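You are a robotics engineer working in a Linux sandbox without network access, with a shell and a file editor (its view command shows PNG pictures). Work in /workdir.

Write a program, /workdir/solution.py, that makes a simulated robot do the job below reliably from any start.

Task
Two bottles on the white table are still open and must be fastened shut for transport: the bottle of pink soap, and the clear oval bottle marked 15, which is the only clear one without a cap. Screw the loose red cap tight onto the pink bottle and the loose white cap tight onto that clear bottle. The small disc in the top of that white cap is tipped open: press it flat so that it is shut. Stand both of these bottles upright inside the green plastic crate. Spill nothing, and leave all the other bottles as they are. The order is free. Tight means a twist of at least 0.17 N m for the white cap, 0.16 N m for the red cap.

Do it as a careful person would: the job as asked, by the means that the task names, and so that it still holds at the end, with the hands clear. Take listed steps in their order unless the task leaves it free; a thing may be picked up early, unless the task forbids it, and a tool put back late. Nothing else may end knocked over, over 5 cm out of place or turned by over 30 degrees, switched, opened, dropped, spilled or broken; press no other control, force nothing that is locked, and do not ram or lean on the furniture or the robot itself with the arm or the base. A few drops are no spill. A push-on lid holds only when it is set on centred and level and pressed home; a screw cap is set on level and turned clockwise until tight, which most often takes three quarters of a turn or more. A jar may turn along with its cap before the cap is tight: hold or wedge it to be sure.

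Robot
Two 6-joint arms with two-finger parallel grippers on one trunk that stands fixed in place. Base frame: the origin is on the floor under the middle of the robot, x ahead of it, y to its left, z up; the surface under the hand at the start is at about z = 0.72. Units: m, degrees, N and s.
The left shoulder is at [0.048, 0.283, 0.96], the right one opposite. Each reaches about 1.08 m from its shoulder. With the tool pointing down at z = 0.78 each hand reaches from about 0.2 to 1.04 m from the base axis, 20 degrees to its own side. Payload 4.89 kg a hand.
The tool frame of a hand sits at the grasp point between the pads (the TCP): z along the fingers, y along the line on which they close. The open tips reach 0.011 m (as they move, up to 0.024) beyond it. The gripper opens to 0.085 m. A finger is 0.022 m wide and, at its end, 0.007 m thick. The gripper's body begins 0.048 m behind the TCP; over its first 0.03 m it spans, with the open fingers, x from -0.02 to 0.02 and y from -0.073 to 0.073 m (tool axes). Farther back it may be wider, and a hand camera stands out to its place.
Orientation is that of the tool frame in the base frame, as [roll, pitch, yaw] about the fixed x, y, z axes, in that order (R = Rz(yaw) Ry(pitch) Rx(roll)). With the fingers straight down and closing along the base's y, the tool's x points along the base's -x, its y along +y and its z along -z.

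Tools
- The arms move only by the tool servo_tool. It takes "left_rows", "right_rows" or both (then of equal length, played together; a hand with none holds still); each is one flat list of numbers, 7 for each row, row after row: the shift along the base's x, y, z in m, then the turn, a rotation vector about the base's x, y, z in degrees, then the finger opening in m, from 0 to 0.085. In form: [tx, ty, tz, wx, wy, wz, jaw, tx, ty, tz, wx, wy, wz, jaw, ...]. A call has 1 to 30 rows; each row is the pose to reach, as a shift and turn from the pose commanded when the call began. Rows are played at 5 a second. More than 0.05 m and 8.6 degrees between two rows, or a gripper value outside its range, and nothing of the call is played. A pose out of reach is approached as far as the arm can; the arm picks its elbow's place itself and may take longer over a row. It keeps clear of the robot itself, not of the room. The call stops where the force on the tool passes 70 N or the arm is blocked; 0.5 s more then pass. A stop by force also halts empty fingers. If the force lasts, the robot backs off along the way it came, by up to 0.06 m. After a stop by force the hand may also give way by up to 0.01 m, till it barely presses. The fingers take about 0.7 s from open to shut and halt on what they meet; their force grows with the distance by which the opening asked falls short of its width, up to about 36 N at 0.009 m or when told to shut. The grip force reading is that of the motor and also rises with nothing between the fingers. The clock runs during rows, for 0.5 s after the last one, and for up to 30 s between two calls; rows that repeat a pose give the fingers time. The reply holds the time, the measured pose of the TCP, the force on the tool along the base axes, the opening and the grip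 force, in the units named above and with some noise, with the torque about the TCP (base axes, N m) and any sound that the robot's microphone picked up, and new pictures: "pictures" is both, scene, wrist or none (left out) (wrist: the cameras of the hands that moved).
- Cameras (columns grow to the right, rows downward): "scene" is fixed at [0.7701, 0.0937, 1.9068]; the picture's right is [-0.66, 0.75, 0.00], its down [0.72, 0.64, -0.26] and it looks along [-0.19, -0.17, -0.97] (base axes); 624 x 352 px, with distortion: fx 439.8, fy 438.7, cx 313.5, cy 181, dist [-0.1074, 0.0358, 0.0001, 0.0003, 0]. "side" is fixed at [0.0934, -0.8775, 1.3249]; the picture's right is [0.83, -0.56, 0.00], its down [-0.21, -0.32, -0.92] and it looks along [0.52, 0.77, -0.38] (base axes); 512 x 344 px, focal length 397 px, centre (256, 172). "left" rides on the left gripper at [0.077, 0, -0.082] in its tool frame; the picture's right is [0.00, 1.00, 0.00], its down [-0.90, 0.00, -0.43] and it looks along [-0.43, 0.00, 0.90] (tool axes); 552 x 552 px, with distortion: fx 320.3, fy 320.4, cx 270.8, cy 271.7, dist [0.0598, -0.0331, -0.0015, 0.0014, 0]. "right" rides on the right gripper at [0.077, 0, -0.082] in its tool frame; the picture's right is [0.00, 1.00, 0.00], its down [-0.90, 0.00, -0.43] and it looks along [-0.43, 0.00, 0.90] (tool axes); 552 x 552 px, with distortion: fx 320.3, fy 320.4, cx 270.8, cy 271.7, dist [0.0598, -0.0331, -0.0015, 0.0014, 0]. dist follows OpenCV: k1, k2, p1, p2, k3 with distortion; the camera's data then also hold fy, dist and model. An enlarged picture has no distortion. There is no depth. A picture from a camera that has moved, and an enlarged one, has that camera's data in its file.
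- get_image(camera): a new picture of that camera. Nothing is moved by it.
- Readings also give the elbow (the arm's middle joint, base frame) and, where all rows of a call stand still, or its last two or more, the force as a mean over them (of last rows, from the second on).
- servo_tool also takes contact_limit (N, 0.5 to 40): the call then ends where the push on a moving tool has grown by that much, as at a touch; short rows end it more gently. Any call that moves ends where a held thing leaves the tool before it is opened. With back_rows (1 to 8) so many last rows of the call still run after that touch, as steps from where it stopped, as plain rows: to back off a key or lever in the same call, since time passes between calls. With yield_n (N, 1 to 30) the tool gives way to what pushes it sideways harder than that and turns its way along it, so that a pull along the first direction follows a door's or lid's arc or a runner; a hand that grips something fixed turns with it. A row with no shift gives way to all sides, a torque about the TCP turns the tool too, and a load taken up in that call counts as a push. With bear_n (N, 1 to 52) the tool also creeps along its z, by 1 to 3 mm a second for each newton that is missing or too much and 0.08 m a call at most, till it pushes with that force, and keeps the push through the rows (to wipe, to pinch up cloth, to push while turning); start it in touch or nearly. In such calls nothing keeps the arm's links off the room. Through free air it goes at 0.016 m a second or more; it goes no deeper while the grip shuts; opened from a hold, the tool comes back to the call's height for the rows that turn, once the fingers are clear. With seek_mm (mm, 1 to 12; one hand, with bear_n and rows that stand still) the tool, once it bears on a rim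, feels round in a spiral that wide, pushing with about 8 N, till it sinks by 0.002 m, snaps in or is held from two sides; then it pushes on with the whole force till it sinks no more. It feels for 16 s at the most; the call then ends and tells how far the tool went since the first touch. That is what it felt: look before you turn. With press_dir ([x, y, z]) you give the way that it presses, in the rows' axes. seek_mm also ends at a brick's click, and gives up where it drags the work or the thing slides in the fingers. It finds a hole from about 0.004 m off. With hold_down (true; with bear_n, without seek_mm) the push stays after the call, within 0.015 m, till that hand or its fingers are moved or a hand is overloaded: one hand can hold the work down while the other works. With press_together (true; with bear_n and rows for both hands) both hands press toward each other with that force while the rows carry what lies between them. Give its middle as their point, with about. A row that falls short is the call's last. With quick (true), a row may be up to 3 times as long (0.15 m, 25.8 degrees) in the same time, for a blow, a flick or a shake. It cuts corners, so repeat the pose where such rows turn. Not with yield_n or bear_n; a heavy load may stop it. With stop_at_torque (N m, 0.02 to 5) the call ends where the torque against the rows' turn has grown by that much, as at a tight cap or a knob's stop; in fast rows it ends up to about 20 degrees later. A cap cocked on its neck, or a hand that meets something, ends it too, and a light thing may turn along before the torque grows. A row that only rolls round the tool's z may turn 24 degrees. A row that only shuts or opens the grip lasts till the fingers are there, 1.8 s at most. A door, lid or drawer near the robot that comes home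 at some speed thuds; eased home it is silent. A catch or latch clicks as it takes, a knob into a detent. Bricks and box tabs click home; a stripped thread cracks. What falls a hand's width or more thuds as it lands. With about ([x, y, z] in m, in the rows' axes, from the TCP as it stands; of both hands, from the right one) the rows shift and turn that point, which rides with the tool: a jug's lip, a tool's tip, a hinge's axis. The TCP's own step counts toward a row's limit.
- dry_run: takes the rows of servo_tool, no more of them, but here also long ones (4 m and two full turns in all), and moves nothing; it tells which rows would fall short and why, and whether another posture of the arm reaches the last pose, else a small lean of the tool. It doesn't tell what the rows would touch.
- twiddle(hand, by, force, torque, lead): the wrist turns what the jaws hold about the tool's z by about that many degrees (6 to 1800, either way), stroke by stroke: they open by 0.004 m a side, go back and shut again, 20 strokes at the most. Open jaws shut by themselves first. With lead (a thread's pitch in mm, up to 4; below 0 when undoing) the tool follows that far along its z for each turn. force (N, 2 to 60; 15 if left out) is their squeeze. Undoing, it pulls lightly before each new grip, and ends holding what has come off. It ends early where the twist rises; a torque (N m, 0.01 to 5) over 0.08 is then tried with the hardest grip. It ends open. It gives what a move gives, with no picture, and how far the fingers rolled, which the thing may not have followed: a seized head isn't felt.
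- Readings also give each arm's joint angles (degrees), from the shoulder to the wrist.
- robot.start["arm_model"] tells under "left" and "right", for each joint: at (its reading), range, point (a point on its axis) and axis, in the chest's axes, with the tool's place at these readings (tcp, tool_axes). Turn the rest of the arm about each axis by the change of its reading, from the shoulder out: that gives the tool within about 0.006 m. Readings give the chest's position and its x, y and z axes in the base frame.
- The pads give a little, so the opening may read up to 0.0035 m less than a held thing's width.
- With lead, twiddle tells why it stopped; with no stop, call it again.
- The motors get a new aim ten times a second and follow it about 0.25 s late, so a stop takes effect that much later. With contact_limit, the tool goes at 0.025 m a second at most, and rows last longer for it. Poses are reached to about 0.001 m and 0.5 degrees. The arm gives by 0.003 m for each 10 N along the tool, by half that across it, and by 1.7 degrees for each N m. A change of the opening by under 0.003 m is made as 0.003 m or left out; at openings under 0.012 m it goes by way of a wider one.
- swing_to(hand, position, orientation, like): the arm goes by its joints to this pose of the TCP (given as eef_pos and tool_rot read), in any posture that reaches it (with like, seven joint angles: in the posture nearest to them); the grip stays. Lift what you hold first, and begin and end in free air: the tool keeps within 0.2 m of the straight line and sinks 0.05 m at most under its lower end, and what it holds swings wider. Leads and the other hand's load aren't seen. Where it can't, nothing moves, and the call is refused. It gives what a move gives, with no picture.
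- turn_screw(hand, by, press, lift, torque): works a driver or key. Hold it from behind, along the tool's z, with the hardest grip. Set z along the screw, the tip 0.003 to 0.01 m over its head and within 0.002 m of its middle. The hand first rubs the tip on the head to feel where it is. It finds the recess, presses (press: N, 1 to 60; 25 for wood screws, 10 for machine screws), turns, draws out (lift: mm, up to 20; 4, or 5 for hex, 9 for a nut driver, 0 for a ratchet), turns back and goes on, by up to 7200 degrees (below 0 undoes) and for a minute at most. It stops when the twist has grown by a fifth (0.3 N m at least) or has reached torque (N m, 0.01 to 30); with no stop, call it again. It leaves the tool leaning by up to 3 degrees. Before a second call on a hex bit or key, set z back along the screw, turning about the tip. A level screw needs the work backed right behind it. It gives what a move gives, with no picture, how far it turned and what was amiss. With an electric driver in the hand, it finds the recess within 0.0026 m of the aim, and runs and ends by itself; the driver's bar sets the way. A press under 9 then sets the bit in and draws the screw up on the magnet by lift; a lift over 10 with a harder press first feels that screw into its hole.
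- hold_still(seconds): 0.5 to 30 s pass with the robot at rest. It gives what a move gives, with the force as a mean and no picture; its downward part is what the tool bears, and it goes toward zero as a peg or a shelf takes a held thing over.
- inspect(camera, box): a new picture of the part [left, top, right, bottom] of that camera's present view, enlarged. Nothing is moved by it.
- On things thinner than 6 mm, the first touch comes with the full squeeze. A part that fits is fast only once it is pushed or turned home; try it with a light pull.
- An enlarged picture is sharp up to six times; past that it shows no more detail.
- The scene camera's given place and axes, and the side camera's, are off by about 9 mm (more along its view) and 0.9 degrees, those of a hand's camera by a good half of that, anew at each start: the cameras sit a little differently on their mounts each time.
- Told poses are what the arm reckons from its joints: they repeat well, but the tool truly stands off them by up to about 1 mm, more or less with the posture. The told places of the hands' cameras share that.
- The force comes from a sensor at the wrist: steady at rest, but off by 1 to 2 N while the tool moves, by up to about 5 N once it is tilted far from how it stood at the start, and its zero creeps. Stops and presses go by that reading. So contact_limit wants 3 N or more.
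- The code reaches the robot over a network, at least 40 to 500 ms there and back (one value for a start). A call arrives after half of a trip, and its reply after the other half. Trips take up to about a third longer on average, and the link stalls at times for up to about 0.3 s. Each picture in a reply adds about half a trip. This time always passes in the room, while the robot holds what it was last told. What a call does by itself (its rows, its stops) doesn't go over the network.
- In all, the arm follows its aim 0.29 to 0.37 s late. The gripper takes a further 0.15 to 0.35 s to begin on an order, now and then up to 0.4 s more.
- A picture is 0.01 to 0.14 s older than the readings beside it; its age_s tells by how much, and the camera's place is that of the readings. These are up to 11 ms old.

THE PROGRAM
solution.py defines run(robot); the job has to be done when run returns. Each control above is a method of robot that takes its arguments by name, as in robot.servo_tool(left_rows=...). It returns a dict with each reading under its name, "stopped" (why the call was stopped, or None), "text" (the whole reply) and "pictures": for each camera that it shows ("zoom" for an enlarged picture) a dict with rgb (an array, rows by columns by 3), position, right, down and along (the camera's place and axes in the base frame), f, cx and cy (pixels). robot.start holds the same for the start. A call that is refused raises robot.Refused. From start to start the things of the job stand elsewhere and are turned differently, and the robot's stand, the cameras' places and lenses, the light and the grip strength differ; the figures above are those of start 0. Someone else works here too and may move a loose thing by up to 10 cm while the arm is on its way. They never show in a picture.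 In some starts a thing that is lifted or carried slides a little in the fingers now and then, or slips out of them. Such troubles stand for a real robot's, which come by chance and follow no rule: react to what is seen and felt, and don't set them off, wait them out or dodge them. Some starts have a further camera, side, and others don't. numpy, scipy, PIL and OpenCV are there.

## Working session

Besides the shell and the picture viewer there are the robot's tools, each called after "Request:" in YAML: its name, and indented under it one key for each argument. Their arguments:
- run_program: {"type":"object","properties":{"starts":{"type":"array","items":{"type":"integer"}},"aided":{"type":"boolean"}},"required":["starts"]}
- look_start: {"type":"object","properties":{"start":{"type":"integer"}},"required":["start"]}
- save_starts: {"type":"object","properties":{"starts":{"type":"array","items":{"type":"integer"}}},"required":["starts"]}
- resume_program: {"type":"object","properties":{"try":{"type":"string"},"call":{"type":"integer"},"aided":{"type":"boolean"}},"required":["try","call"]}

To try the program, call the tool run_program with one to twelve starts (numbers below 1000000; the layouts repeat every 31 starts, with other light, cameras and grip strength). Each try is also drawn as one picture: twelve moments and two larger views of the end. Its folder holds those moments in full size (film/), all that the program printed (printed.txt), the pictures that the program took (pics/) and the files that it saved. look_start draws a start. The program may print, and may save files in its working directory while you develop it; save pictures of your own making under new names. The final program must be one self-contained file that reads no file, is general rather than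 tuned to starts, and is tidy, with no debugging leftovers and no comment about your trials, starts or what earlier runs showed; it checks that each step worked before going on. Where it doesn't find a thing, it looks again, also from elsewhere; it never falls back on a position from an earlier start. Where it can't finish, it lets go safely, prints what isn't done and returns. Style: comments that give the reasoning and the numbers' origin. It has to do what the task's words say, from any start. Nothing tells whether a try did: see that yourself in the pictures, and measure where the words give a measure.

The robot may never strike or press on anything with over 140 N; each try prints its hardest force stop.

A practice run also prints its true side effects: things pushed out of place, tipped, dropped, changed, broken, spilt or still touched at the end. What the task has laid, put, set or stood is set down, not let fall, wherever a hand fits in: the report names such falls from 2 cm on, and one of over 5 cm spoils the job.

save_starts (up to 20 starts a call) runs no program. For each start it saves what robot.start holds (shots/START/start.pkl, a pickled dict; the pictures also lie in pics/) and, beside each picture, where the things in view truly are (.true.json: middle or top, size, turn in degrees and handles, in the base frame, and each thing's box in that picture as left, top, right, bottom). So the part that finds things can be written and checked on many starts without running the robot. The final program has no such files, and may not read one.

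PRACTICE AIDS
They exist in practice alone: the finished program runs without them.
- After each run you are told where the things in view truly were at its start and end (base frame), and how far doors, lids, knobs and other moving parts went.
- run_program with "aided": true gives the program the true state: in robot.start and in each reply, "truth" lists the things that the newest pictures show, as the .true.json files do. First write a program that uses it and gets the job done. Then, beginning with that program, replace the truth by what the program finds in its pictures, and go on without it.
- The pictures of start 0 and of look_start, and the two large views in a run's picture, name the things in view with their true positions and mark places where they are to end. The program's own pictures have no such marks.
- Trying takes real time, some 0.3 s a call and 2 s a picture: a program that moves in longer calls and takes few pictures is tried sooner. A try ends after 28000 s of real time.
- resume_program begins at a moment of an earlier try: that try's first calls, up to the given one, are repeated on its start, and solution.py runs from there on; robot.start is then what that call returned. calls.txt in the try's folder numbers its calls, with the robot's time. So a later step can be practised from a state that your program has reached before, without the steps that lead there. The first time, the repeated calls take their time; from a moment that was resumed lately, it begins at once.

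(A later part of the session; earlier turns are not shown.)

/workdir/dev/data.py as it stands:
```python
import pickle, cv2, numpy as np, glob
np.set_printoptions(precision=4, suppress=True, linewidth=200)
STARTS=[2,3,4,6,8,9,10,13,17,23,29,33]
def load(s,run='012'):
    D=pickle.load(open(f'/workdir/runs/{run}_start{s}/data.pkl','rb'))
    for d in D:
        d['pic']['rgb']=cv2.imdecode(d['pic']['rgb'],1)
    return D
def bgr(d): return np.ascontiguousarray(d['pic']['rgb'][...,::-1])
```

```bash
cd /workdir; cat src/30_things.py src/40_vision.py
```

```text
class Shape:
    """Level ellipses stacked on a foot, as (height, half length, half width) in mm.

    Marks are circles (height, radius) that show from above though they are no outline.
    The tint bounds the colour against the table's: log red/green, log blue/green, green.
    """
    corners = np.linspace(0, 2 * np.pi, 49)

    def __init__(self, rings, marks, tint):
        self.given = rings, marks
        self.rings, self.marks, self.tint = np.array(rings) / 1000.0, np.reshape(marks, (-1, 2)) / 1000.0, tint
        self.height, (_, self.long, self.short) = self.rings[-1, 0], self.rings.max(0)
        closed = np.vstack([self.rings[0] * [1, 0, 0], self.rings, self.rings[-1] * [1, 0, 0]])
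        self.mesh = self.circles(closed)
        round_way = np.diff(self.mesh[:-1] + self.mesh[1:], axis=1)
        self.normals = np.cross(round_way, np.diff(self.mesh, axis=0)[:, :-1])
        slopes = np.arctan2(*np.diff(closed[:, :2], axis=0).T)
        self.creases = np.abs(np.diff(slopes))[:, None] > np.radians(70)
        heights = np.linspace(0, self.height, 2 + int(self.height / 0.015))
        self.skin = self.circles(np.stack([np.interp(heights, self.rings[:, 0], column) for column in self.rings.T], 1))[:, :-1:4].reshape(-1, 3)

    def circles(self, rings):
        height, long, short = rings.T[:, :, None]
        return np.stack([long * np.cos(self.corners), short * np.sin(self.corners), height + 0 * self.corners], -1)

    def topped(self, cap, seat):
        """This bottle with that cap's rim at this height."""
        seat, (rings, marks), (cap_rings, cap_marks) = 1000 * seat, self.given, cap.given
        return Shape([ring for ring in rings if ring[0] < seat] + [(seat + height, *rest) for height, *rest in cap_rings],
                     [mark for mark in marks if mark[0] < seat - 20] + [(seat + height, r) for height, r in cap_marks], self.tint)

    def outline(self, eye, count):
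        """So many points, evenly spread on the edges that this eye sees, and the edges' directions."""
        front = np.einsum("ijk,ijk->ij", self.normals, eye - self.mesh[:-1, :-1]) > 0
        level = (front[:-1] != front[1:]) | (self.creases & (front[:-1] | front[1:]))
        plumb = front != np.roll(front, 1, axis=1)
        marks = self.circles(self.marks[self.marks[:, 0] + 0.02 < eye[2]][:, [0, 1, 1]])
        starts = np.vstack([self.mesh[1:-1, :-1][level], self.mesh[:-1, :-1][plumb], *marks[:, :-1]])
        ends = np.vstack([self.mesh[1:-1, 1:][level], self.mesh[1:, :-1][plumb], *marks[:, 1:]])
        lengths = np.linalg.norm(ends - starts, axis=1)
        gone = np.cumsum(lengths)
        wanted = (np.arange(count) + 0.5) * gone[-1] / count
        piece = np.searchsorted(gone, wanted)
        ways = (ends - starts)[piece] / lengths[piece, None]
        return ends[piece] - ways * (gone[piece] - wanted)[:, None], ways

    def core(self):
        """A few points inside the thing, at which its colour is read."""
        return np.array([[*(0.5 * self.short * heading(120 * k))[:2], self.height * (0.15 + 0.07 * k)] for k in range(9)])

    def balls(self, foot, frame):
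        """Small balls all over the shape at a pose."""
        return np.c_[foot + self.skin @ frame.T, np.full(len(self.skin), 0.001)]

    def rests(self, lying):
        """The ways to rest on a level top, as (axes, offset of the foot from under the middle)."""
        if not lying:
            return [(upright(yaw), np.zeros(3)) for yaw in (range(0, 180, 30) if self.long > self.short else [0])]
        on_side = Rotation.from_euler("x", 90, degrees=True).as_matrix()
        frames = [upright(yaw) @ on_side for yaw in range(0, 360, 15)]
        rests = [(frame, self.short * UP - self.height / 2 * frame[:, 2]) for frame in frames]
        if self.height < 2 * self.short:  # as squat as a cap, it may also land on its head
            rests.append((on_side @ on_side, self.height * UP))
        return rests

    def gaps(self, balls):
        """The room between the shape and each of these balls, given in its own axes."""
        long, short = np.maximum(self.rings[:-1], self.rings[1:]).T[1:, :, None]
        level = np.hypot(np.maximum(np.abs(balls[:, 0]) - (long - short), 0), balls[:, 1]) - short
        plumb = np.maximum(self.rings[:-1, :1] - balls[:, 2], balls[:, 2] - self.rings[1:, :1])
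        return np.hypot(np.maximum(level, 0), np.maximum(plumb, 0)).min(0) - balls[:, 3]


WHITE = (-0.06, -0.06, 0.65), (0.06, 0.06, 9.0)
PINK = (0.09, -0.06, 0.45), (0.45, 0.11, 9.0)
RED = (0.65, -0.1, 0.05), (2.5, 0.6, 9.0)
GREEN = (-1.0, -1.0, 0.1), (-0.17, -0.17, 0.8)

# The measures are those that fit the outlines in close pictures best.
RED_CAP = Shape([(0, 15.1, 15.1), (18.7, 15, 15)], [], RED)
WHITE_CAP = Shape([(0, 12.8, 12.8), (26.3, 12.9, 12.9)], [(26.3, 11.8)], WHITE)
PINK_BOTTLE = Shape([(0, 28, 28), (4, 28.4, 28.4), (96.2, 28.4, 28.4), (106.2, 24, 24), (119.4, 12.5, 12.5),
                     (126, 10.6, 10.6), (145, 11.3, 11.3)], [(97.4, 28), (125.8, 15), (125, 11.4)], PINK)
OVAL_BOTTLE = Shape([(0, 24.6, 13.6), (45, 29, 15.2), (85, 32.8, 18.2), (107, 32.2, 18.2), (117, 30.4, 17), (126, 25.5, 16),
                     (130, 21, 16), (132, 11.5, 11.5), (137, 10, 10), (154, 10.3, 10.3)], [(135.2, 10.2), (147.8, 10.2)], WHITE)

OPEN, CAPPED, THREADED, TIGHT, SHUT, CRATED = range(6)


class Thing:
    """A cap or a bottle, and where it is taken to be: its foot, its axes, and how sure that is."""

    def __init__(self, name, shape):
        self.name, self.shape = name, shape
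        self.head = shape  # the cap by which it is gripped
        self.foot, self.frame, self.doubt = None, np.eye(3), 0.0

    def put(self, foot, frame, doubt):
        self.foot, self.frame, self.doubt = np.array(foot, float), frame, doubt

    def settle(self, ground):
        """Take the thing to rest at this point's height, plumb or level, whichever it nearly is."""
        middle, axis = self.middle, self.frame[:, 2]
        lying = abs(axis[2]) < 0.7
        wanted = heading(bearing(axis)) if lying else np.sign(axis[2]) * UP
        self.frame = Rotation.from_rotvec(np.cross(axis, wanted)).as_matrix() @ self.frame
        middle[2] = ground[2] + (self.shape.short if lying else self.shape.height / 2)
        self.foot = middle - self.shape.height / 2 * self.frame[:, 2]

    @property
    def middle(self):
        return self.foot + self.shape.height / 2 * self.frame[:, 2]

    @property
    def stands(self):
        return self.frame[2, 2] > 0.9

    @property
    def anchor(self):
        """The point of its axis that a view from above pins down best: its top, or its middle as it lies."""
        return self.foot + self.frame[:, 2] * self.shape.height * (1 + self.frame[2, 2]) / 2

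    @property
    def balls(self):
        return self.shape.balls(self.foot, self.frame)

    def gaps(self, balls):
        return self.shape.gaps(np.c_[(balls[:, :3] - self.foot) @ self.frame, balls[:, 3]])


class Bottle(Thing):
    """A bottle with its cap, and how far the work on it has come."""

    def __init__(self, name, shape, cap, seat, twist, disc):
        super().__init__(name, shape)
        self.bare, self.cap, self.seat, self.twist, self.disc = shape, cap, seat, twist, disc
        self.head, self.stage = cap.shape, OPEN

    def shape_at(self, stage):
        # A cap that is only set on rests on the thread's start, about a turn's lead over its seat.
        return self.bare if stage == OPEN else self.bare.topped(self.cap.shape, self.seat + 0.0035 * (stage == CAPPED))

    def reach(self, stage):
        self.stage, self.shape = stage, self.shape_at(stage)
        if stage != OPEN:
            self.cap.foot = None


class Crate:
    """The crate: 0.4 x 0.3 m over its rim, which is 0.015 m wide; its foot is a little smaller."""
    name, half, height, floor, rim, taper = "green crate", np.array([0.2, 0.15, 0.0]), 0.17, 0.012, 0.015, 0.005

    def __init__(self):
        self.foot, self.frame = None, np.eye(3)

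    def outside(self, points):
        """How far these points lie outside the crate's outline, seen from above; below 0 inside."""
        beyond = (np.abs((points[..., :3] - self.foot) @ self.frame) - self.half)[..., :2]
        return np.linalg.norm(np.maximum(beyond, 0), axis=-1) + np.minimum(beyond.max(-1), 0)

    def gaps(self, balls):
        level = np.maximum(np.abs(self.outside(balls) + self.rim / 2) - self.rim / 2, 0)
        plumb = np.maximum(balls[:, 2] - TABLE - self.height, 0)
        return np.hypot(level, plumb) - balls[:, 3]

    def hides(self, point, eye):
        """Whether a wall stands between this point of the table and this eye."""
        return (self.outside(point) < 0) != (self.outside(point + (eye - point) * self.height / (eye - point)[2]) < 0)

    def border(self, eye, offset):
        """Points so far outside the outline that this eye sees, in the crate's own axes.

        On each side the outline is the rim or the foot, whichever stands out farther in the view.
        """
        points, line = [], np.linspace(-0.85, 0.85, 9)[:, None]
        for side in map(heading, range(0, 360, 90)):
            beyond = eye @ side - self.half @ np.abs(side)
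            low = beyond * self.height > self.taper * (eye[2] - self.height)
            points.append((side + line * np.cross(UP, side)) * (self.half - low * self.taper + offset) + (not low) * self.height * UP)
        return np.vstack(points)


class Scene:
    """All that is known of the table."""

    def __init__(self):
        # The seats are the heights of the caps' rims when they are screwed home.
        self.bottles = (Bottle("pink bottle", PINK_BOTTLE, Thing("red cap", RED_CAP), seat=0.1295, twist=0.16, disc=False),
                        Bottle("oval bottle", OVAL_BOTTLE, Thing("white cap", WHITE_CAP), seat=0.138, twist=0.17, disc=True))
        self.crate, self.clutter = Crate(), np.zeros((0, 3))

    @property
    def things(self):
        """The bottles and the loose caps whose places are known."""
        return [thing for bottle in self.bottles for thing in (bottle, bottle.cap) if thing.foot is not None]

    def room(self, balls, but=None):
        """The least room between these balls and the things of the job; none if they are out of reach."""
        if balls is None:
            return -np.inf
        return min(thing.gaps(balls).min() for thing in (*self.things, self.crate) if thing is not but)

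    def ground(self, point):
        """The point under this one, on the table or on the crate's floor."""
        return np.array([*point[:2], TABLE + self.crate.floor * (self.crate.outside(np.asarray(point)) < 0)])

    def is_taken(self, point, but):
        return any(thing.gaps(np.array([[*point, 0.0]]))[0] <= 0 for thing in self.things if thing is not but)

    def is_bare(self, point, radius):
        return np.all(np.linalg.norm((self.clutter - point)[:, :2], axis=1) > radius)


class Load:
    """A thing in a hand. The fingers centre it between them."""

    def __init__(self, arm, thing, grip):
        self.arm, self.thing, self.home = arm, thing, grip
        self.offset, self.frame = (thing.foot - grip[:3]) @ axes(grip) * [1, 0, 1], axes(grip).T @ thing.frame

    def placed(self, where):
        """The thing's foot and axes with the hand at this pose."""
        return where[:3] + axes(where) @ self.offset, axes(where) @ self.frame

    def balls(self, where):
        return self.thing.shape.balls(*self.placed(where))

    def hand(self, foot, yaw, tilt):
        """The hand's pose that brings the thing's foot to this point."""
        where = pose(foot, yaw, tilt)
        return shifted(where, -axes(where) @ self.offset)

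    def resting(self, spot, yaw, tilt):
        """The hand's pose that rests the thing with its middle over this spot."""
        where = pose(spot, yaw, tilt)
        balls = self.balls(where)
        return shifted(where, spot - [*balls[:, :2].mean(0), balls[:, 2].min()])


class View:
    """One undistorted picture: where its camera stood, its colours and its edges."""

    def __init__(self, picture, error, hand):
        self.told = picture["position"], np.array([picture["right"], picture["down"], picture["along"]])
        self.f, self.centre = picture["f"], np.array([picture["cx"], picture["cy"]])
        self.correct(error)
        rgb = cv2.GaussianBlur(picture["rgb"].astype(np.float32), (0, 0), 1.2) + 1.0
        self.clear = np.ones(rgb.shape[:2], np.float32)
        self.hide(hand)
        # Against the table's white, which is the brightest large area, colours don't depend on the light.
        least = rgb.min(2)
        relative = rgb / np.median(rgb[least >= np.percentile(least, 80)], 0)
        self.colours = np.dstack([np.log(relative[..., ::2] / relative[..., 1:2]), relative[..., 1]])
        # An edge is kept as its doubled angle, so dark on light and light on dark count alike. It is
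        # scaled by its neighbours and the grain, so the faint edges of clear plastic count in full.
        right, down = cv2.Sobel(rgb, -1, 1, 0), cv2.Sobel(rgb, -1, 0, 1)
        xx, yy, xy = (right * right).sum(2), (down * down).sum(2), (right * down).sum(2)
        scale = cv2.GaussianBlur(xx + yy, (0, 0), 4.0) + 0.5 * (xx + yy) + 4.0 * np.median(xx + yy) + 1.0
        self.edges, self.blurred = np.dstack([yy - xx, -2 * xy]) / scale[..., None], {}

    def correct(self, error):
        """Shift and turn the camera from its told place by this error, given in its own axes."""
        self.eye = self.told[0] + error[:3] @ self.told[1]
        self.axes = Rotation.from_rotvec(error[3:]).as_matrix() @ self.told[1]

    def hide(self, balls):
        """Leave out of account what lies behind these balls."""
        inside = (balls[:, :3] - self.eye) @ self.axes.T
        for (x, y, z), radius in zip(inside, balls[:, 3]):
            if z > 1.5 * radius:
                spot = self.centre + self.f * np.array([x, y]) / z
                cv2.circle(self.clear, (int(spot[0]), int(spot[1])), int(self.f * radius * np.linalg.norm([x, y, z]) / z ** 2), 0, -1)

    def pixels(self, points, shifts):
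        """The columns and rows at which these points lie after each of these shifts."""
        inside, moved = np.float32((points - self.eye) @ self.axes.T).T, np.float32(shifts @ self.axes.T).T
        scale = np.float32(self.f) / np.maximum(moved[2, :, None] + inside[2], np.float32(1e-3))
        return [(moved[k, :, None] + inside[k]) * scale + np.float32(self.centre[k]) for k in (0, 1)]

    def sample(self, image, points, shifts):
        return cv2.remap(image, *self.pixels(points, shifts), cv2.INTER_LINEAR)

    def tinted(self, tint, points, shifts):
        """For each shift, the share of the points that have this tint, and the share in sight."""
        if tint not in self.blurred:
            self.blurred[tint] = np.dstack([cv2.inRange(self.colours, *tint) / np.float32(255) * self.clear, self.clear])
        return np.stack([layer.mean(1) for layer in cv2.split(self.sample(self.blurred[tint], points, shifts))])

    def match(self, shape, foot, frame, shifts, step, count):
        """For each shift, the share of the outline that lies on an edge, and the share in sight."""
        points, ways = shape.outline((self.eye - foot) @ frame, count)
        points = foot + points @ frame.T
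        here, there = (np.dot([1, 1j], np.squeeze(self.pixels(spots, NO_SHIFT))) for spots in (points, points + 0.002 * ways @ frame.T))
        lengths = np.abs(there - here) + 1e-6
        doubled = (there - here) ** 2 / lengths
        # The edges are blurred by about a step, so that none falls between two shifts.
        blur = max(0.6, 1.3 ** round(np.log(0.6 * step * self.f / np.linalg.norm(points.mean(0) - self.eye)) / np.log(1.3)))
        if blur not in self.blurred:
            edges = cv2.GaussianBlur(self.edges * self.clear[..., None], (0, 0), blur) * np.float32(np.hypot(1, blur / 1.4))
            self.blurred[blur] = np.dstack([edges, self.clear])
        weights = np.stack([np.stack([doubled.real, doubled.imag, 0 * lengths], 1).ravel(), np.outer(lengths, [0, 0, 1]).ravel()], 1)
        return (self.sample(self.blurred[blur], points, shifts).reshape(len(shifts), -1) @ np.float32(weights / lengths.sum())).T


def share(counts, least):
    """What was found, of what was in sight; so much at least is taken to have been in sight."""
    return counts[0] / np.maximum(counts[1], least)


def search(views, shape, place, rests):
    """For each of these rests, the best pose of a shape within 0.04 m of a place, as (score, foot, axes)."""
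    shifts = grid(0.04, 0.004)
    if not any(view.tinted(shape.tint, place + grid(0.06, 0.012), 0.02 * UP[None])[0] > 0 for view in views):
        return
    for frame, offset in rests:
        foot = place + offset
        edges = sum(view.match(shape, foot, frame, shifts, 0.004, 60) for view in views)
        tint = sum(view.tinted(shape.tint, foot + shape.core() @ frame.T, shifts) for view in views)
        scores = share(edges, min(1.5, 0.7 * len(views))) * np.minimum(1.5 * share(tint, 0.7), 1.0)
        yield scores.max(), foot + shifts[scores.argmax()], frame


def best(found):
    return max(found, key=lambda entry: entry[0])


def refine(view, shape, foot, frame, reach, deep):
    """The pose whose outline fits a close picture best, within reach across the view and deep along it."""
    ray = foot + shape.height * frame[:, 2] * (1 + frame[2, 2]) / 2 - view.eye
    ray /= np.linalg.norm(ray)
    across = np.cross(view.axes[1], ray) / np.linalg.norm(np.cross(view.axes[1], ray))
    basis = np.array([across, np.cross(ray, across), ray])
    turns = shape.long > shape.short or abs(frame[2, 2]) < 0.5
    for span, step, depth, swing in ((reach, 0.0012, deep, 24.0), (0.0016, 0.0004, deep / 2, 6.0), (0.00048, 0.00012, deep / 6, 1.6)):
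        shifts = (grid(span, step) + np.linspace(-depth, depth, 5)[:, None, None] * UP).reshape(-1, 3) @ basis
        found = []
        for turn in map(upright, np.linspace(-swing, swing, 7) if turns else [0.0]):
            start = foot + shape.height / 2 * (frame - turn @ frame)[:, 2]
            scores = share(view.match(shape, start, turn @ frame, shifts, step, 100 if step > 0.001 else 300), 0.4)
            found.append((scores.max(), start + shifts[scores.argmax()], turn @ frame))
        score, foot, frame = best(found)
    return score, foot, frame


def fit_crate(views, crate, places, yaws):
    """The pose near one of these that has most green just inside the crate's outline and least just outside."""
    for span, step, turns in ((0.04, 0.02, [0.0]), (0.024, 0.006, np.arange(-6, 6.1, 1.5)), (0.006, 0.002, np.arange(-1.5, 1.6, 0.5))):
        shifts, found = grid(span, step), []
        for place, yaw in product(places, np.add.outer(yaws, turns).ravel()):
            frame, scores = upright(yaw), 0.0
            for offset in step * np.array([-1.8, -0.6, 0.6, 1.8]):
                green = sum(view.tinted(GREEN, place + crate.border((view.eye - place) @ frame, offset) @ frame.T, shifts) for view in views)
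                scores = scores - np.sign(offset) * share(green, 0.5) / 2
            found.append((scores.max(), place + shifts[scores.argmax()], yaw))
        score, foot, yaw = best(found)
        places, yaws = [foot], [yaw]
    return score, foot, upright(yaw)


class Camera:
    """A hand's camera. It sits some millimetres and a degree off its told place, which it learns.

    A Kalman filter holds the camera's shift and turn and the place of the thing in view. The
    camera's error turns with the hand and the thing does not, so views at several yaws part them.
    """

    def __init__(self, arm):
        picture, frame = arm.link.readings["pictures"][arm.side], arm.rotation.as_matrix()
        self.arm, self.f, self.size = arm, picture["f"], len(picture["rgb"])
        self.centre = np.array([picture["cx"], picture["cy"]])
        self.place = (picture["position"] - arm.read("eef_pos")) @ frame
        self.axes = np.array([picture["right"], picture["down"], picture["along"]]) @ frame
        self.state, self.doubt = np.zeros(9), np.diag([0.004] * 3 + [0.009] * 3 + [0.0] * 3) ** 2
        self.learnt = False

    def look(self, points=None, margin=0.0):
        """A picture of all that is in view, or enlarged on these points with this margin round them."""
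        arm, frame, box = self.arm, self.arm.rotation.as_matrix(), [0, 0, self.size, self.size]
        if points is not None:
            inside = ((points[:, :3] - arm.read("eef_pos")) @ frame - self.place) @ self.axes.T - self.state[:3]
            spots = self.centre + self.f * inside[:, :2] / inside[:, 2:]
            side = int(np.clip(np.ptp(spots, axis=0).max() + 2 * margin * self.f / inside[:, 2].min(), self.size / 6, self.size))
            left, top = np.clip((spots.min(0) + spots.max(0) - side) / 2, 0, self.size - side)
            box = [int(left), int(top), int(left) + side, int(top) + side]
        picture = arm.link.call("inspect", camera=arm.side, box=box)["pictures"]["zoom"]
        hand = hand_balls(arm.read("gripper_width"))
        return View(picture, self.state[:6], np.c_[arm.read("eef_pos") + hand[:, :3] @ frame.T, hand[:, 3]])

    def begin(self, thing):
        """Turn to another thing; its height is known, since it rests on the table or in the crate."""
        self.state[6:] = thing.anchor
        self.doubt[6:], self.doubt[:, 6:] = 0.0, 0.0
        self.doubt[6:, 6:] = np.diag([thing.doubt, thing.doubt, 0.0008]) ** 2

    def update(self, view, seen):
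        """Take in where the thing's anchor was seen; tell where it then is, and how sure that is."""
        inside = view.axes @ (seen - view.eye)
        slope = np.hstack([-np.eye(3), -np.cross(np.eye(3), inside), view.axes])
        # A fit is good to about 0.25 mm across the view; its depth comes from the size, to 1.5 %.
        noise = 0.00025 ** 2 * np.eye(3) + 0.015 ** 2 * np.outer(inside, inside)
        gain = self.doubt @ slope.T @ np.linalg.inv(slope @ self.doubt @ slope.T + noise)
        self.state = self.state + gain @ view.axes @ (seen - self.state[6:])
        self.doubt = self.doubt - gain @ slope @ self.doubt
        return self.state[6:].copy(), np.sqrt(self.doubt[6, 6] + self.doubt[7, 7])
```

```bash
cd /workdir; cat src/45_eyes.py; cat dev/hooks.py; cat dev/h.py
```

```text
class Missing(Trouble):
    """A thing is not where it was taken to be."""


class Eyes:
    """Finds the things of the job, and keeps their places up to date."""
    # The middles of the tiles that are searched: all of the table that the hands can work on.
    places = [np.array([x, y, TABLE]) for x in np.arange(0.28, 0.82, 0.084) for y in np.arange(-0.63, 0.64, 0.084)]

    def __init__(self, scene, left, right):
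        self.scene, self.left, self.right = scene, left, right
        self.cameras = {left: Camera(left), right: Camera(right)}
        self.surveys = 0

    def arm_for(self, thing):
        """The arm on the thing's side, once the other one is out of its way."""
        arm, other = (self.left, self.right) if thing.foot[1] > -0.15 else (self.right, self.left)
        other.park()
        return arm

    def overview(self):
        """Pictures of the whole table, as (camera, view); each survey takes them from other places."""
        x, y, z = ((0.45, 0.0, 1.2), (0.53, -0.05, 1.15), (0.4, 0.05, 1.12))[self.surveys % 3]
        stops = [(self.left, y + sideways) for sideways in (0.45, 0.22, 0.0, -0.22)]
        if self.surveys:  # by now something may lie in the crate
            stops = [(self.right, y - 0.42), (self.right, y - 0.24)] + stops
        pictures = []
        for arm, sideways in stops:
            (self.right if arm is self.left else self.left).park()
            arm.travel(pose([x + 0.06 * (arm is self.right), sideways, z], 0.0))
            pictures.append((self.cameras[arm], self.cameras[arm].look()))
        self.surveys += 1
        return pictures

    def survey(self):
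        """Find everything anew."""
        scene, pictures = self.scene, self.overview()

        def views():
            for camera, view in pictures:
                view.correct(camera.state[:6])
            return [view for _, view in pictures]

        for thing in scene.things:
            thing.foot = None
        self.find_crate(views(), self.places, np.arange(0, 180, 10))
        for bottle in scene.bottles:
            self.find(bottle, views())
            if bottle.stage == OPEN:
                self.find(bottle.cap, views())
        self.find_crate(views(), [scene.crate.foot], [bearing(scene.crate.frame[:, 0])])
        # Clutter is whatever no view shows as white table, and is not one of the job's things.
        points = np.mean(self.places, 0) + grid(0.6, 0.01)
        points = points[sum(view.tinted(WHITE, NO_SHIFT, points)[0] for view in views()) < 0.5]
        scene.clutter = points[np.all([thing.gaps(np.c_[points, np.zeros(len(points))]) > 0.025 for thing in scene.things], 0)]

    def find_crate(self, views, places, yaws):
        crate, places = self.scene.crate, np.array(places)
        green = share(sum(view.tinted(GREEN, grid(0.08, 0.04) + 0.1 * UP, places) for view in views), 0.5)
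        score, foot, frame = fit_crate(views, crate, places[green >= 0.6 * green.max()], yaws)
        say("crate", round(score, 2), foot, round(bearing(frame[:, 0]), 1))
        if score < 0.35:
            raise Missing("the green crate was not found")
        crate.foot, crate.frame = foot, frame

    def find(self, thing, views):
        """Search the overview for a thing, and look at its likeliest places from close by."""
        scene, found, tried = self.scene, [], []
        rests = thing.shape.rests(lying=False) + (thing.shape.rests(lying=True) if self.surveys > 1 else [])
        for place in map(scene.ground, self.places):
            found += search([view for view in views if not scene.crate.hides(place, view.eye)], thing.shape, place, rests)
        for score, foot, frame in sorted(found, key=lambda entry: -entry[0]):
            thing.put(foot, frame, 0.007)
            thing.settle(scene.ground(thing.middle))
            if score < 0.15 or len(tried) == 4:
                break
            if not scene.is_taken(thing.middle, thing) and all(np.linalg.norm(thing.anchor - other) > 0.015 for other in tried):
                tried.append(thing.anchor)
                say("candidate", thing.name, round(score, 2), thing.foot, thing.frame[:, 2].round(2))
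                with suppress(Missing):
                    return self.confirm(thing)
        thing.foot = None
        raise Missing(f"the {thing.name} was not found")

    def confirm(self, thing):
        arm = self.arm_for(thing)
        views = self.circle(arm, thing)
        if isinstance(thing, Bottle):
            bare, capped = (sum(refine(view, thing.shape_at(stage), thing.foot, thing.frame, 0.004, 0.004)[0] for view in views)
                            for stage in (OPEN, max(thing.stage, CAPPED)))
            say("bare", bare / 3, "capped", capped / 3)
            if thing.stage == OPEN and capped > bare:
                raise Missing("this bottle has a cap, so it is one of the others")
            if thing.stage == CAPPED and bare > capped:
                thing.reach(OPEN)
            if thing.stage >= SHUT:
                thing.reach(CRATED if thing.stands and self.scene.crate.outside(thing.foot) < 0 else SHUT)

    def circle(self, arm, thing):
        """Look at a thing from three sides, which pins it down whatever the camera's error."""
        facing, views = arm.facing(thing.anchor), []
        side = 1 if arm.where[3] > arm.facing(arm.where) else -1
        for turn in (120, 0, -120):
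            arm.travel(pose([*thing.anchor[:2], SAFE + 0.01], facing + side * turn))
            views.append(self.glance(arm, thing, again=bool(views)))
        self.cameras[arm].learnt = True
        for view in views:
            view.correct(self.cameras[arm].state[:6])
        return views

    def glance(self, arm, thing, again=False, load=None):
        """Look at a thing from where the hand is, and correct its place."""
        camera = self.cameras[arm]
        reach = max(0.012, 3 * thing.doubt) + (0.0 if camera.learnt else 0.015)
        for _ in range(3):  # the exposure differs from picture to picture
            view = camera.look(thing.balls, reach)
            if load:
                view.hide(load.balls(arm.where) + [0, 0, 0, 0.005])
            score, foot, frame = refine(view, thing.shape, thing.foot, thing.frame, reach, 0.003 if camera.learnt else 0.014)
            say("glance", arm.side, thing.name, round(score, 2), ((foot - thing.foot) * 1000).round(1), round(thing.doubt * 1000, 1))
            if score > 0.3:
                break
        else:
            raise Missing(f"the {thing.name} is not where it was")
        seen = foot + (thing.anchor - thing.foot) @ thing.frame @ frame.T
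        ray = (seen - view.eye) / np.linalg.norm(seen - view.eye)
        if camera.learnt and np.linalg.norm(np.cross(seen - thing.anchor, ray)) > 0.002 + 3 * thing.doubt:
            thing.doubt, again = 0.01, False  # it has been nudged, so what was known of it is void
        if not again:
            camera.begin(thing)
        anchor, doubt = camera.update(view, seen)
        thing.put([*(foot + anchor - seen)[:2], thing.foot[2]], frame, doubt)
        return view

    def refind_turned(self, arm, bottle):
        """Find a bottle that may have turned any way and wandered a little."""
        view = self.cameras[arm].look(bottle.balls, 0.025)
        _, foot, frame = best(refine(view, bottle.shape, bottle.foot, frame, 0.012, 0.003) for frame, _ in bottle.shape.rests(lying=False))
        bottle.put([*foot[:2], bottle.foot[2]], frame, 0.003)

    def look_round(self, arm, but):
        """Make sure that none of the other things has been put elsewhere."""
        view = self.cameras[arm].look()
        for thing in self.scene.things:
            found = [entry for shift in grid(0.084, 0.084) for entry in search([view], thing.shape, thing.foot + shift, [(thing.frame, 0.0)])]
            score, foot, _ = best(found) if found and thing is not but else (0.0, thing.foot, None)
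            if apart(foot, thing.foot) > 0.02 and not self.scene.is_taken(foot + thing.middle - thing.foot, thing):
                say("round", thing.name, round(score, 2), foot - thing.foot)
                if score > 0.55:
                    raise Missing(f"the {thing.name} has been moved")

    def check_crate(self, arm, load):
        """Fit the crate again from above, past the load; it may have been moved by 0.1 m."""
        view, crate = self.cameras[arm].look(), self.scene.crate
        view.hide(load.balls(arm.where) + [0, 0, 0, 0.01])
        self.find_crate([view], crate.foot + grid(0.084, 0.084), bearing(crate.frame[:, 0]) + np.arange(-20, 21, 10))

    def follow_slide(self, load):
        """See how far a cap has slid up or down in the fingers."""
        where = load.arm.where
        shifts = np.outer(np.arange(-0.012, 0.006, 0.0003), UP)
        view = self.cameras[load.arm].look(load.balls(where), 0.012)
        scores = share(view.match(load.thing.shape, *load.placed(where), shifts, 0.001, 300), 0.4)
        say("slide", load.thing.name, round(scores.max(), 2), round(shifts[scores.argmax(), 2] * 1000, 1))
        if scores.max() < 0.25:
            raise Trouble(f"the {load.thing.name} sits askew in the fingers")
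        load.offset += shifts[scores.argmax()] @ axes(where)

    def disc_is_flat(self, arm, bottle):
        self.circle(arm, bottle)
        return True


import pickle, time, traceback
np.set_printoptions(precision=4, suppress=True, linewidth=200)
LOG=[]; TRACE=[]; DATA=[]; TRUTH={}; NOW=[0]
def say(*a):
    LOG.append(f'{NOW[0]:6.1f} '+' '.join(str(round(x,3) if isinstance(x,float) else x) for x in a)); TRACE.append('### '+LOG[-1])
_call=Link.call
def _traced(self,control,**a):
    rep=_call(self,control,**a); NOW[0]=self.readings['t']
    for t in rep.get('truth') or []:
        if t['centre'][0]<0.85: TRUTH[t['name']]=t
    if control=='servo_tool':
        for side in ('left','right'):
            if side+'_rows' in a:
                r=np.reshape(a[side+'_rows'],(-1,7)); o={k:v for k,v in a.items() if 'rows' not in k}
                extra=[l for l in rep['text'].split('\n') if not l.startswith(('left','right','chest','t:','ok'))]
                TRACE.append(f"#{len([x for x in TRACE if not x.startswith('###')])+1} {rep['t']} {side} n{len(r)} {r[-1].round(4).tolist()} {o} -> {rep[side+'_eef_pos']} {rep[side+'_tool_rot']} F{rep[side+'_force']} T{rep[side+'_torque']} w{rep[side+'_gripper_width']} {extra}")
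    else: TRACE.append(f"#{len([x for x in TRACE if not x.startswith('###')])+1} {control} {a}")
    return rep
Link.call=_traced
_look=Camera.look
def _looked(self,*a,**k):
    import sys
    v=_look(self,*a,**k); arm=self.arm; p=arm.link.readings['pictures']['zoom']; f=sys._getframe(1); th=f.f_locals.get('thing') or f.f_locals.get('bottle') or getattr(f.f_locals.get('load'),'thing',None)
    DATA.append(dict(tag=f.f_code.co_name,by=f.f_back.f_code.co_name,side=arm.side,t=NOW[0],pos=arm.read('eef_pos'),rot=arm.rotation.as_matrix(),jaw=arm.jaw,width=arm.read('gripper_width'),err=self.state[:6].copy(),learnt=self.learnt,
        thing=th and dict(name=th.name,foot=th.foot,frame=th.frame,stage=getattr(th,'stage',None)),pic={**p,'rgb':cv2.imencode('.jpg',p['rgb'],[1,97,cv2.IMWRITE_JPEG_SAMPLING_FACTOR,cv2.IMWRITE_JPEG_SAMPLING_FACTOR_444])[1]},truth={k:dict(v) for k,v in TRUTH.items()}))
    say('pic',len(DATA)-1,DATA[-1]['tag']) if DATA[-1]['tag']!='glance' else None
    return v
Camera.look=_looked
_cam=Camera.__init__
def _caminit(self,arm):
    if arm.side not in (arm.link.readings.get('pictures') or {}): arm.link.call('get_image',camera=arm.side)
    _cam(self,arm)
Camera.__init__=_caminit
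def report(job,trouble):
    say('TROUBLE',trouble,job.left.where,job.right.where); print('   t',NOW[0],'pic',len(DATA),[f.name for f in traceback.extract_tb(trouble.__traceback__)][1:])
_run=run
def run(robot):
    try: _run(robot)
    except Exception as e:
        print(traceback.format_exc()[-900:])
    open('trace.txt','w').write('\n'.join(TRACE)); open('log.txt','w').write('\n'.join(LOG)); pickle.dump(DATA,open('data.pkl','wb'))
    print('t',NOW[0],'cpu',round(time.process_time()),'pics',len(DATA))
import sys,time; sys.path.insert(0,'/workdir/dev')
from data import *; from mont import montage
import os
for f in ('10_head','20_arm','30_things','40_vision'): exec(compile(open(f'/workdir/src/{f}.py').read(),f,'exec'))
def mkview(d,err=np.zeros(6),jaw=None):
    p=dict(d['pic'])
    if p.get('dist') is not None:
        K=np.array([[p['f'],0,p['cx']],[0,p['fy'],p['cy']],[0,0,1]]); p['rgb']=cv2.undistort(p['rgb'],K,np.array(p['dist']))
    H=hand_balls(d.get('width',d['jaw']) if jaw is None else jaw); v=View(p,err,np.c_[d['pos']+H[:,:3]@d['rot'].T,H[:,3]]); v.rgb=p['rgb']; return v
def draw(v,shape,foot,frame=np.eye(3),im=None,col=(0,255,0),n=90):
    if im is None: im=np.ascontiguousarray(v.rgb[...,::-1]).copy(); im[v.clear==0]=(im[v.clear==0]*0.7+[60,0,0]).astype(np.uint8)
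    X,_=shape.outline((v.eye-foot)@frame,n)
    for p in np.squeeze(v.pixels(foot+X@frame.T,np.zeros((1,3)))).T: cv2.circle(im,(int(p[0]*16),int(p[1]*16)),16,col,-1,cv2.LINE_AA,4)
    return im
def tfoot(t): return np.array([*t['centre'][:2],t.get('foot_top_z',[0.72])[0]])
SH={'red cap':RED_CAP,'white cap':WHITE_CAP,'pink soap bottle':PINK_BOTTLE,'oil bottle':OVAL_BOTTLE}
def loadrun(name):
    D=pickle.load(open(f'/workdir/runs/{name}/data.pkl','rb'))
    for d in D: d['pic']['rgb']=cv2.imdecode(d['pic']['rgb'],1)
    return D
TN={'pink bottle':'pink soap bottle','oval bottle':'oil bottle','red cap':'red cap','white cap':'white cap'}
def shape_of(th):
    S=Scene()
    for b in S.bottles:
        if b.name==th['name']: return b.shape_at(th['stage'])
        if b.cap.name==th['name']: return b.cap.shape
```

```bash
cd /workdir; sed -n 1,330p src/50_job.py
```

```text
def cap_grip(thing, yaw, tilt=0.0):
    """The pose that grips an upright cap, loose or on its bottle, by its upper seven tenths."""
    lean = np.radians(tilt)
    pads = thing.anchor + (0.008 * np.cos(lean) + 0.011 * abs(np.sin(lean)) - 0.7 * thing.head.height) * UP
    return backed(pose(pads, yaw, tilt), tip_reach(2 * thing.head.long) - 0.008)


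def body_grip(foot, yaw):
    """The pose that holds a bottle at half its height, from the side and 30 degrees from above."""
    return pose(foot + 0.075 * UP - 0.006 * heading(yaw), yaw, 60.0)


def turning_grip(thing, way, yaw, tilt, tilt_after):
    """The pose that grips a fallen thing so that the finger tips clear the table before and after
    the quarter turn that brings the direction way upward."""
    shape, lying = thing.shape, abs(thing.frame[2, 2]) < 0.5
    depth = min(0.01, shape.long / 3)
    needed = [0.003 + depth * np.cos(lean) + 0.011 * abs(np.sin(lean)) for lean in np.radians([tilt, tilt_after])]
    rise = np.maximum(np.subtract(needed, [shape.short, shape.height / 2][::1 if lying else -1]), 0.0)
    return backed(pose(thing.middle + rise[0] * UP + rise[1] * heading(way), yaw, tilt), tip_reach(2 * shape.long) - depth)


def way_in(grip):
    """The poses through which a hand comes to a grip."""
    ready = drawn_out(grip)
    return [*np.linspace(at_height(ready, SAFE), ready, 4), *np.linspace(ready, grip, 9)]


class Planner:
    """Chooses grips and spots that leave room round hands, forearms and loads."""

    def __init__(self, scene):
        self.scene = scene

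    def room_for(self, arm, poses, jaw, but):
        hand = hand_balls(jaw)
        return min(self.scene.room(arm.balls(where, hand), but) for where in poses)

    def roomiest(self, arm, thing, grips, jaw):
        """The first of these grips that leaves 0.008 m of room, else the roomiest; with its room."""
        found = []
        for grip in grips:
            found.append((self.room_for(arm, way_in(grip), jaw, thing), grip))
            if found[-1][0] >= 0.008:
                break
        return best(found)

    def pick(self, arm, cap):
        """The least tilted grip on a loose cap."""
        options = product((0, 10, -10, 20, -20, 30, -30), sorted(range(-160, 161, 10), key=abs))
        return self.roomiest(arm, cap, (cap_grip(cap, arm.facing(cap.foot) + turn, tilt) for tilt, turn in options), 0.05)

    def grip_near(self, arm, bottle, turn):
        """A grip on a bottle's cap, as near as may be to this turn from the wrist's mid roll."""
        turns = sorted(np.arange(-70.0, 71.0, 10.0), key=lambda other: abs(other - turn))
        return self.roomiest(arm, bottle, (cap_grip(bottle, arm.facing(bottle.foot) + other) for other in turns), 0.05)

    def is_free(self, foot, thing, room):
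        post = beads(foot, foot + thing.shape.height * UP, thing.shape.long)
        return self.scene.is_bare(foot, thing.shape.long + 0.025) and self.scene.room(post, thing) > room

    def station(self, bottle, left, right):
        """A spot where the left hand can hold the bottle while the right one turns the cap, and the left's yaw."""
        middle = np.array([0.52, 0.22, TABLE])  # both arms reach all within 0.14 m of this point with ease
        spots = [foot for foot in [bottle.foot, *(middle + grid(0.14, 0.02))] if apart(foot, middle) <= 0.141]
        options = sorted(product(spots, (-90.0, -75.0, -105.0, -60.0, -120.0)),
                         key=lambda option: apart(option[0], bottle.foot) + 0.5 * apart(option[0], middle) + 0.0005 * abs(option[1] + 90))
        for foot, yaw in options:
            cap = shifted(cap_grip(bottle, right.facing(foot)), foot - bottle.foot)
            if (self.is_free(foot, bottle, 0.03) and self.room_for(left, way_in(body_grip(foot, yaw)), 0.085, bottle) > 0.015
                    and self.room_for(right, way_in(cap), 0.085, bottle) > 0.015):
                return foot, yaw
        raise Trouble(f"there is no free spot to hold the {bottle.name} at")

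    def berth(self, arm, load, yaw):
        """The hand's pose for a spot in one half of the crate, well clear of the walls and the other bottle."""
        crate, bottle = self.scene.crate, load.thing
        spots = [(np.hypot(abs(along) - 0.07, across), self.scene.ground(crate.foot + crate.frame @ [along, across, 0]))
                 for along in np.arange(-0.13, 0.131, 0.02) for across in np.arange(-0.08, 0.081, 0.02)]
        for _, foot in sorted(spots, key=lambda spot: spot[0] + 0.05 * apart(spot[1], arm.shoulder)):
            goal = load.hand(foot, yaw, 0.0)
            if self.scene.room(load.balls(goal), bottle) > 0.035 and self.room_for(arm, [goal, at_height(goal, 1.1)], 0.05, bottle) > 0.015:
                return goal
        raise Trouble("no free spot in the crate is in reach")

    def height(self, load, start, goal):
        """The least height at which hand and load get from over one pose to over the other."""
        hand = hand_balls(2 * load.thing.shape.long)
        wanted = min(0.022, self.scene.room(load.balls(start), load.thing) - 0.003)
        for z in np.arange(max(start[2], goal[2]) + 0.025, 1.15, 0.015):
            way = np.linspace(at_height(start, z), at_height(goal, z), 25)
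            balls = np.vstack([load.balls(where) for where in way])
            if (self.scene.room(balls, load.thing) > wanted and balls[:, 2].min() > TABLE + 0.018
                    and min(self.scene.room(load.arm.balls(where, hand), load.thing) for where in way) > 0.003):
                return z
        raise Trouble(f"there is no way to carry the {load.thing.name}")

    def turn(self, arm, thing, jaw):
        """A grip on a fallen thing and a goal for it, a quarter turn nearer to upright.

        Where only a plumb grip has room, as in the crate, the goal is an open spot to lay it at first.
        """
        axis, facing = thing.frame[:, 2], arm.facing(thing.middle)
        ways = [bearing(axis)] if abs(axis[2]) < 0.5 else facing + np.arange(0, 360, 20)
        spots = sorted(np.array([0.54, 0.16, TABLE]) + grid(0.24, 0.03), key=lambda spot: apart(spot, thing.middle))
        for tilt in (45, 35, 55, 30, 15, 0, -15):
            for way, sense in product(ways, (-1, 1)):
                after = sense * (90 - tilt) if tilt >= 30 else -sense * tilt
                grip = turning_grip(thing, way, wrap(way + 90 - 90 * sense, facing), -sense * tilt, after)
                if self.room_for(arm, way_in(grip), jaw, thing) < 0.003:
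                    continue
                load = Load(arm, thing, grip)
                for spot in (spot for spot in spots if self.is_free(spot, thing, 0.03 if tilt >= 30 else 0.1)):
                    for yaw in grip[3] + np.array(sorted(range(-180, 181, 30), key=abs)):
                        goal = load.resting(spot, yaw, after)
                        if self.room_for(arm, way_in(goal)[::-1], jaw, thing) > 0.012:
                            return grip, goal
        raise Trouble(f"there is no room to stand the {thing.name} up")


class Job:
    """The steps of the job. Each checks its outcome and raises Trouble where that is amiss."""

    def __init__(self, robot):
        link = Link(robot)
        self.left, self.right = Arm(link, "left"), Arm(link, "right")
        self.scene = Scene()
        self.eyes, self.plan = Eyes(self.scene, self.left, self.right), Planner(self.scene)
        self.load = None

    def close_on(self, arm, thing, grip, width):
        """Go the last way to a grip, feeling for anything in the way, and shut the fingers."""
        arm.move(backed(grip, 0.03), 0.02)
        if arm.move(grip, 0.005, contact_limit=6):
            raise Trouble(f"the fingers met something on their way to the {thing.name}")
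        found = arm.grip(0.0)
        if not width - 0.009 < found < width + 0.003:
            raise Trouble(f"the fingers read {found:.4f} m on the {thing.name}, not {width:.4f}")

    def take_cap(self, arm, thing, yaw, tilt=0.0):
        """Come down along the fingers on a cap, loose or on its bottle, look from close by, and grip it."""
        arm.grip(0.05)
        if not isinstance(thing, Bottle):
            arm.travel(drawn_out(cap_grip(thing, yaw, tilt)))
            self.eyes.look_round(arm, thing)
            self.eyes.glance(arm, thing)
            arm.move(backed(cap_grip(thing, yaw, tilt), 0.05), 0.03)
        else:
            arm.travel(backed(cap_grip(thing, yaw), 0.06))
        self.eyes.glance(arm, thing)
        self.close_on(arm, thing, cap_grip(thing, yaw, tilt), 2 * thing.head.long)

    def lift_bottle(self, arm, bottle, turn):
        """Take a bottle by its cap; its weight, about 2 N or more, shows that the thread holds."""
        room, grip = self.plan.grip_near(arm, bottle, turn)
        if room < -0.002:
            raise Trouble(f"there is no room to grip the {bottle.name}")
        arm.travel(at_height(grip, SAFE))
        empty = arm.weigh()
        self.take_cap(arm, bottle, grip[3])
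        self.load = Load(arm, bottle, arm.where)
        arm.move(shifted(arm.where, 0.008 * UP), 0.004)
        weight = empty - arm.weigh()
        say("weight", bottle.name, round(weight, 2))
        if weight < 0.8:
            bottle.reach(CAPPED)
            raise Trouble(f"the {bottle.name} did not come up with its cap")

    def carry(self, goal):
        """Bring the load over this pose of the hand, no higher than it has to be."""
        arm = self.load.arm
        z = self.plan.height(self.load, arm.where, goal)
        arm.move(at_height(arm.where, z), 0.025)
        arm.move(at_height(goal, z), 0.025)

    def set_down(self, goal):
        """Lower the load till it is felt to stand, and let go. It may have slid some way down the fingers."""
        load, arm = self.load, self.load.arm
        arm.move(shifted(goal, 0.02 * UP), 0.025)
        touched = arm.move(shifted(goal, -0.01 * UP), 0.003, contact_limit=4)
        say("touch down", touched, ((arm.where - goal)[:3] * 1000).round(1))
        load.thing.put(*load.placed(arm.where), 0.004)
        load.thing.settle(self.scene.ground(load.thing.middle))
        self.load = None
        arm.let_go()
        if not touched:
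            raise Trouble(f"the {load.thing.name} was not felt to touch down")

    def put_cap_on(self, bottle):
        arm, cap = self.left, bottle.cap
        room, grip = self.plan.pick(arm, cap)
        say("pick", cap.name, grip, "room", round(room, 4))
        if room < 0.001:
            raise Trouble(f"there is no room to grip the {cap.name}")
        self.right.park()
        self.take_cap(arm, cap, *grip[3:])
        load = self.load = Load(arm, cap, arm.where)
        arm.move(drawn_out(load.home), 0.025)
        # With the same roll as at the pick, what error the camera has left is the same for cap and neck.
        yaw, tilt = grip[3] - arm.facing(grip) + arm.facing(bottle.foot), grip[4]
        arm.travel(pose([*bottle.foot[:2], SAFE], yaw), 0.03)
        self.eyes.glance(arm, bottle, load=load)
        arm.move(load.hand(bottle.anchor + 0.025 * UP, yaw, tilt), 0.02)
        self.eyes.follow_slide(load)
        bottle.reach(CAPPED)
        # The cap has about 1 mm of play. Where it lands on the neck's rim, it is lifted and tried next to that.
        neck = bottle.foot + bottle.bare.height * UP
        for aside in [np.zeros(3)] + [radius * heading(yaw + turn) for radius in (0.0012, 0.0024) for turn in (0, 180, 60, 240, 120, 300)]:
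            onto = load.hand(neck + aside, yaw, tilt)
            arm.move(shifted(onto, 0.004 * UP), 0.01)
            arm.move(shifted(onto, -0.02 * UP), 0.002, contact_limit=4)
            depth = onto[2] - arm.where[2]
            say("set on depth", round(depth * 1000, 1), "aside", aside * 1000)
            if depth > 0.006:
                break
            arm.move(shifted(arm.where, 0.004 * UP), 0.01)
        if not 0.006 < depth < 0.018:
            bottle.reach(OPEN)
            raise Trouble(f"the {cap.name} went {depth:.4f} m over the neck")
        self.load, bottle.doubt = None, 0.002
        arm.let_go()

    def run_down(self, bottle):
        """Turn the cap down, under a light push, till the bottle turns with it: the thread is one turn long."""
        arm = self.left
        self.right.park()
        for _ in range(2):
            self.take_cap(arm, bottle, arm.facing(bottle.foot) + 150.0)
            before = arm.where
            arm.roll(-300.0, bear_n=8)
            say("run down", ((arm.where - before)[:3] * 1000).round(1), arm.read("torque"))
            arm.let_go()
            bottle.reach(THREADED)
            self.eyes.refind_turned(arm, bottle)

    def hold(self, bottle):
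        """Bring the bottle to a spot that both hands reach, and grip its body there with the left."""
        arm = self.left
        self.right.park()
        foot, yaw = self.plan.station(bottle, self.left, self.right)
        # The oval bottle is held by its broad faces.
        turn = wrap(2 * (yaw - bearing(bottle.frame[:, 0]))) / 2 if bottle.shape.long > bottle.shape.short else 0.0
        say("station", foot, yaw, turn)
        if apart(foot, bottle.foot) > 0.005 or abs(turn) > 8.0:
            self.lift_bottle(arm, bottle, -turn / 2)
            goal = self.load.hand(foot, arm.where[3] + turn, 0.0)
            self.carry(goal)
            self.set_down(goal)
        arm.travel(pose([*bottle.foot[:2], SAFE], arm.where[3]))
        self.eyes.look_round(arm, bottle)
        self.eyes.glance(arm, bottle)
        arm.grip(0.085)
        ready = drawn_out(body_grip(bottle.foot, yaw))
        arm.travel(pose([*ready[:2], SAFE], yaw))
        arm.move(at_height(ready, SAFE))
        arm.move(ready, 0.03)
        self.eyes.glance(arm, bottle)
        self.close_on(arm, bottle, body_grip(bottle.foot, yaw), 2 * bottle.shape.short)
        bottle.doubt = 0.004

    def tighten(self, bottle):
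        """Turn the cap in small steps, reading the twist at rest, till it is twice what is asked."""
        arm, twist = self.right, 0.0
        for _ in range(3):
            self.take_cap(arm, bottle, arm.facing(bottle.foot) + 60.0)
            start, slack, twists = arm.where[3], arm.read("torque")[2], [0.0] * 3
            while twists[-1] < 2 * bottle.twist and start - arm.where[3] < 180.0:
                arm.roll(-8.0 if twists[-1] < 0.1 else -3.0, 4.0)
                twists.append(arm.read("torque")[2] - slack)
                if min(twists[-3:]) > 1.4 * bottle.twist:  # a weak grip slips on the cap before that
                    break
            twist = min(twists[-2:]) if twists[-1] < 2 * bottle.twist else twists[-1]
            say("twist", np.round(twists[3:], 2), "after", round(arm.where[3] - start, 1), arm.read("force"), arm.read("grasp_force"))
            arm.let_go()
            bottle.doubt = 0.002
            if twist > 1.4 * bottle.twist:
                return bottle.reach(TIGHT)
        raise Trouble(f"the {bottle.cap.name} reached only {twist:.2f} N m")

    def shut_disc(self, bottle):
        """Press the disc with the shut finger tips till they bear on the cap's rim, twice and crosswise."""
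        arm = self.right
        for _ in range(3):
            arm.grip(0.0)
            for turn in (-45.0, 45.0):
                flat = pose(bottle.anchor + tip_reach(0.0) * UP, arm.facing(bottle.foot) + turn)
                arm.travel(shifted(flat, 0.02 * UP), 0.02)
                if not arm.move(shifted(flat, -0.005 * UP), 0.003, contact_limit=4):
                    raise Trouble("the fingers did not meet the disc")
                first = arm.where[2]
                arm.play([STILL] * 6, bear_n=44)  # a disc may take up to 40 N
                say("press", round((first - flat[2]) * 1000, 1), round((arm.where[2] - flat[2]) * 1000, 1), arm.read("force"))
                arm.move(shifted(flat, 0.04 * UP), 0.01)
            arm.grip(0.05)
            if self.eyes.disc_is_flat(arm, bottle):
                return
        raise Trouble("the disc does not stay shut")

    def fasten(self, bottle):
        self.hold(bottle)
        self.eyes.circle(self.right, bottle)
        if bottle.stage < TIGHT:
            self.tighten(bottle)
        if bottle.disc:
            self.shut_disc(bottle)
        bottle.reach(SHUT)
        self.left.let_go()
        bottle.doubt = 0.004
        self.left.park()

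    def put_in_crate(self, bottle):
        arm = self.right
        self.left.park()
        self.lift_bottle(arm, bottle, 0.0)
        yaw = arm.where[3]
        self.carry(self.plan.berth(arm, self.load, yaw))
        self.eyes.check_crate(arm, self.load)
        goal = self.plan.berth(arm, self.load, yaw)
        arm.move(at_height(goal, arm.where[2]), 0.025)
        self.set_down(goal)
        self.eyes.glance(arm, bottle)
        bottle.reach(CRATED)

    def stand_up(self, thing):
        """Give a fallen thing a quarter turn; a cap on its head needs two."""
        jaw = min(0.085, 2 * thing.shape.long + 0.02)
        arm = self.eyes.arm_for(thing)
        grip, goal = self.plan.turn(arm, thing, jaw)
```

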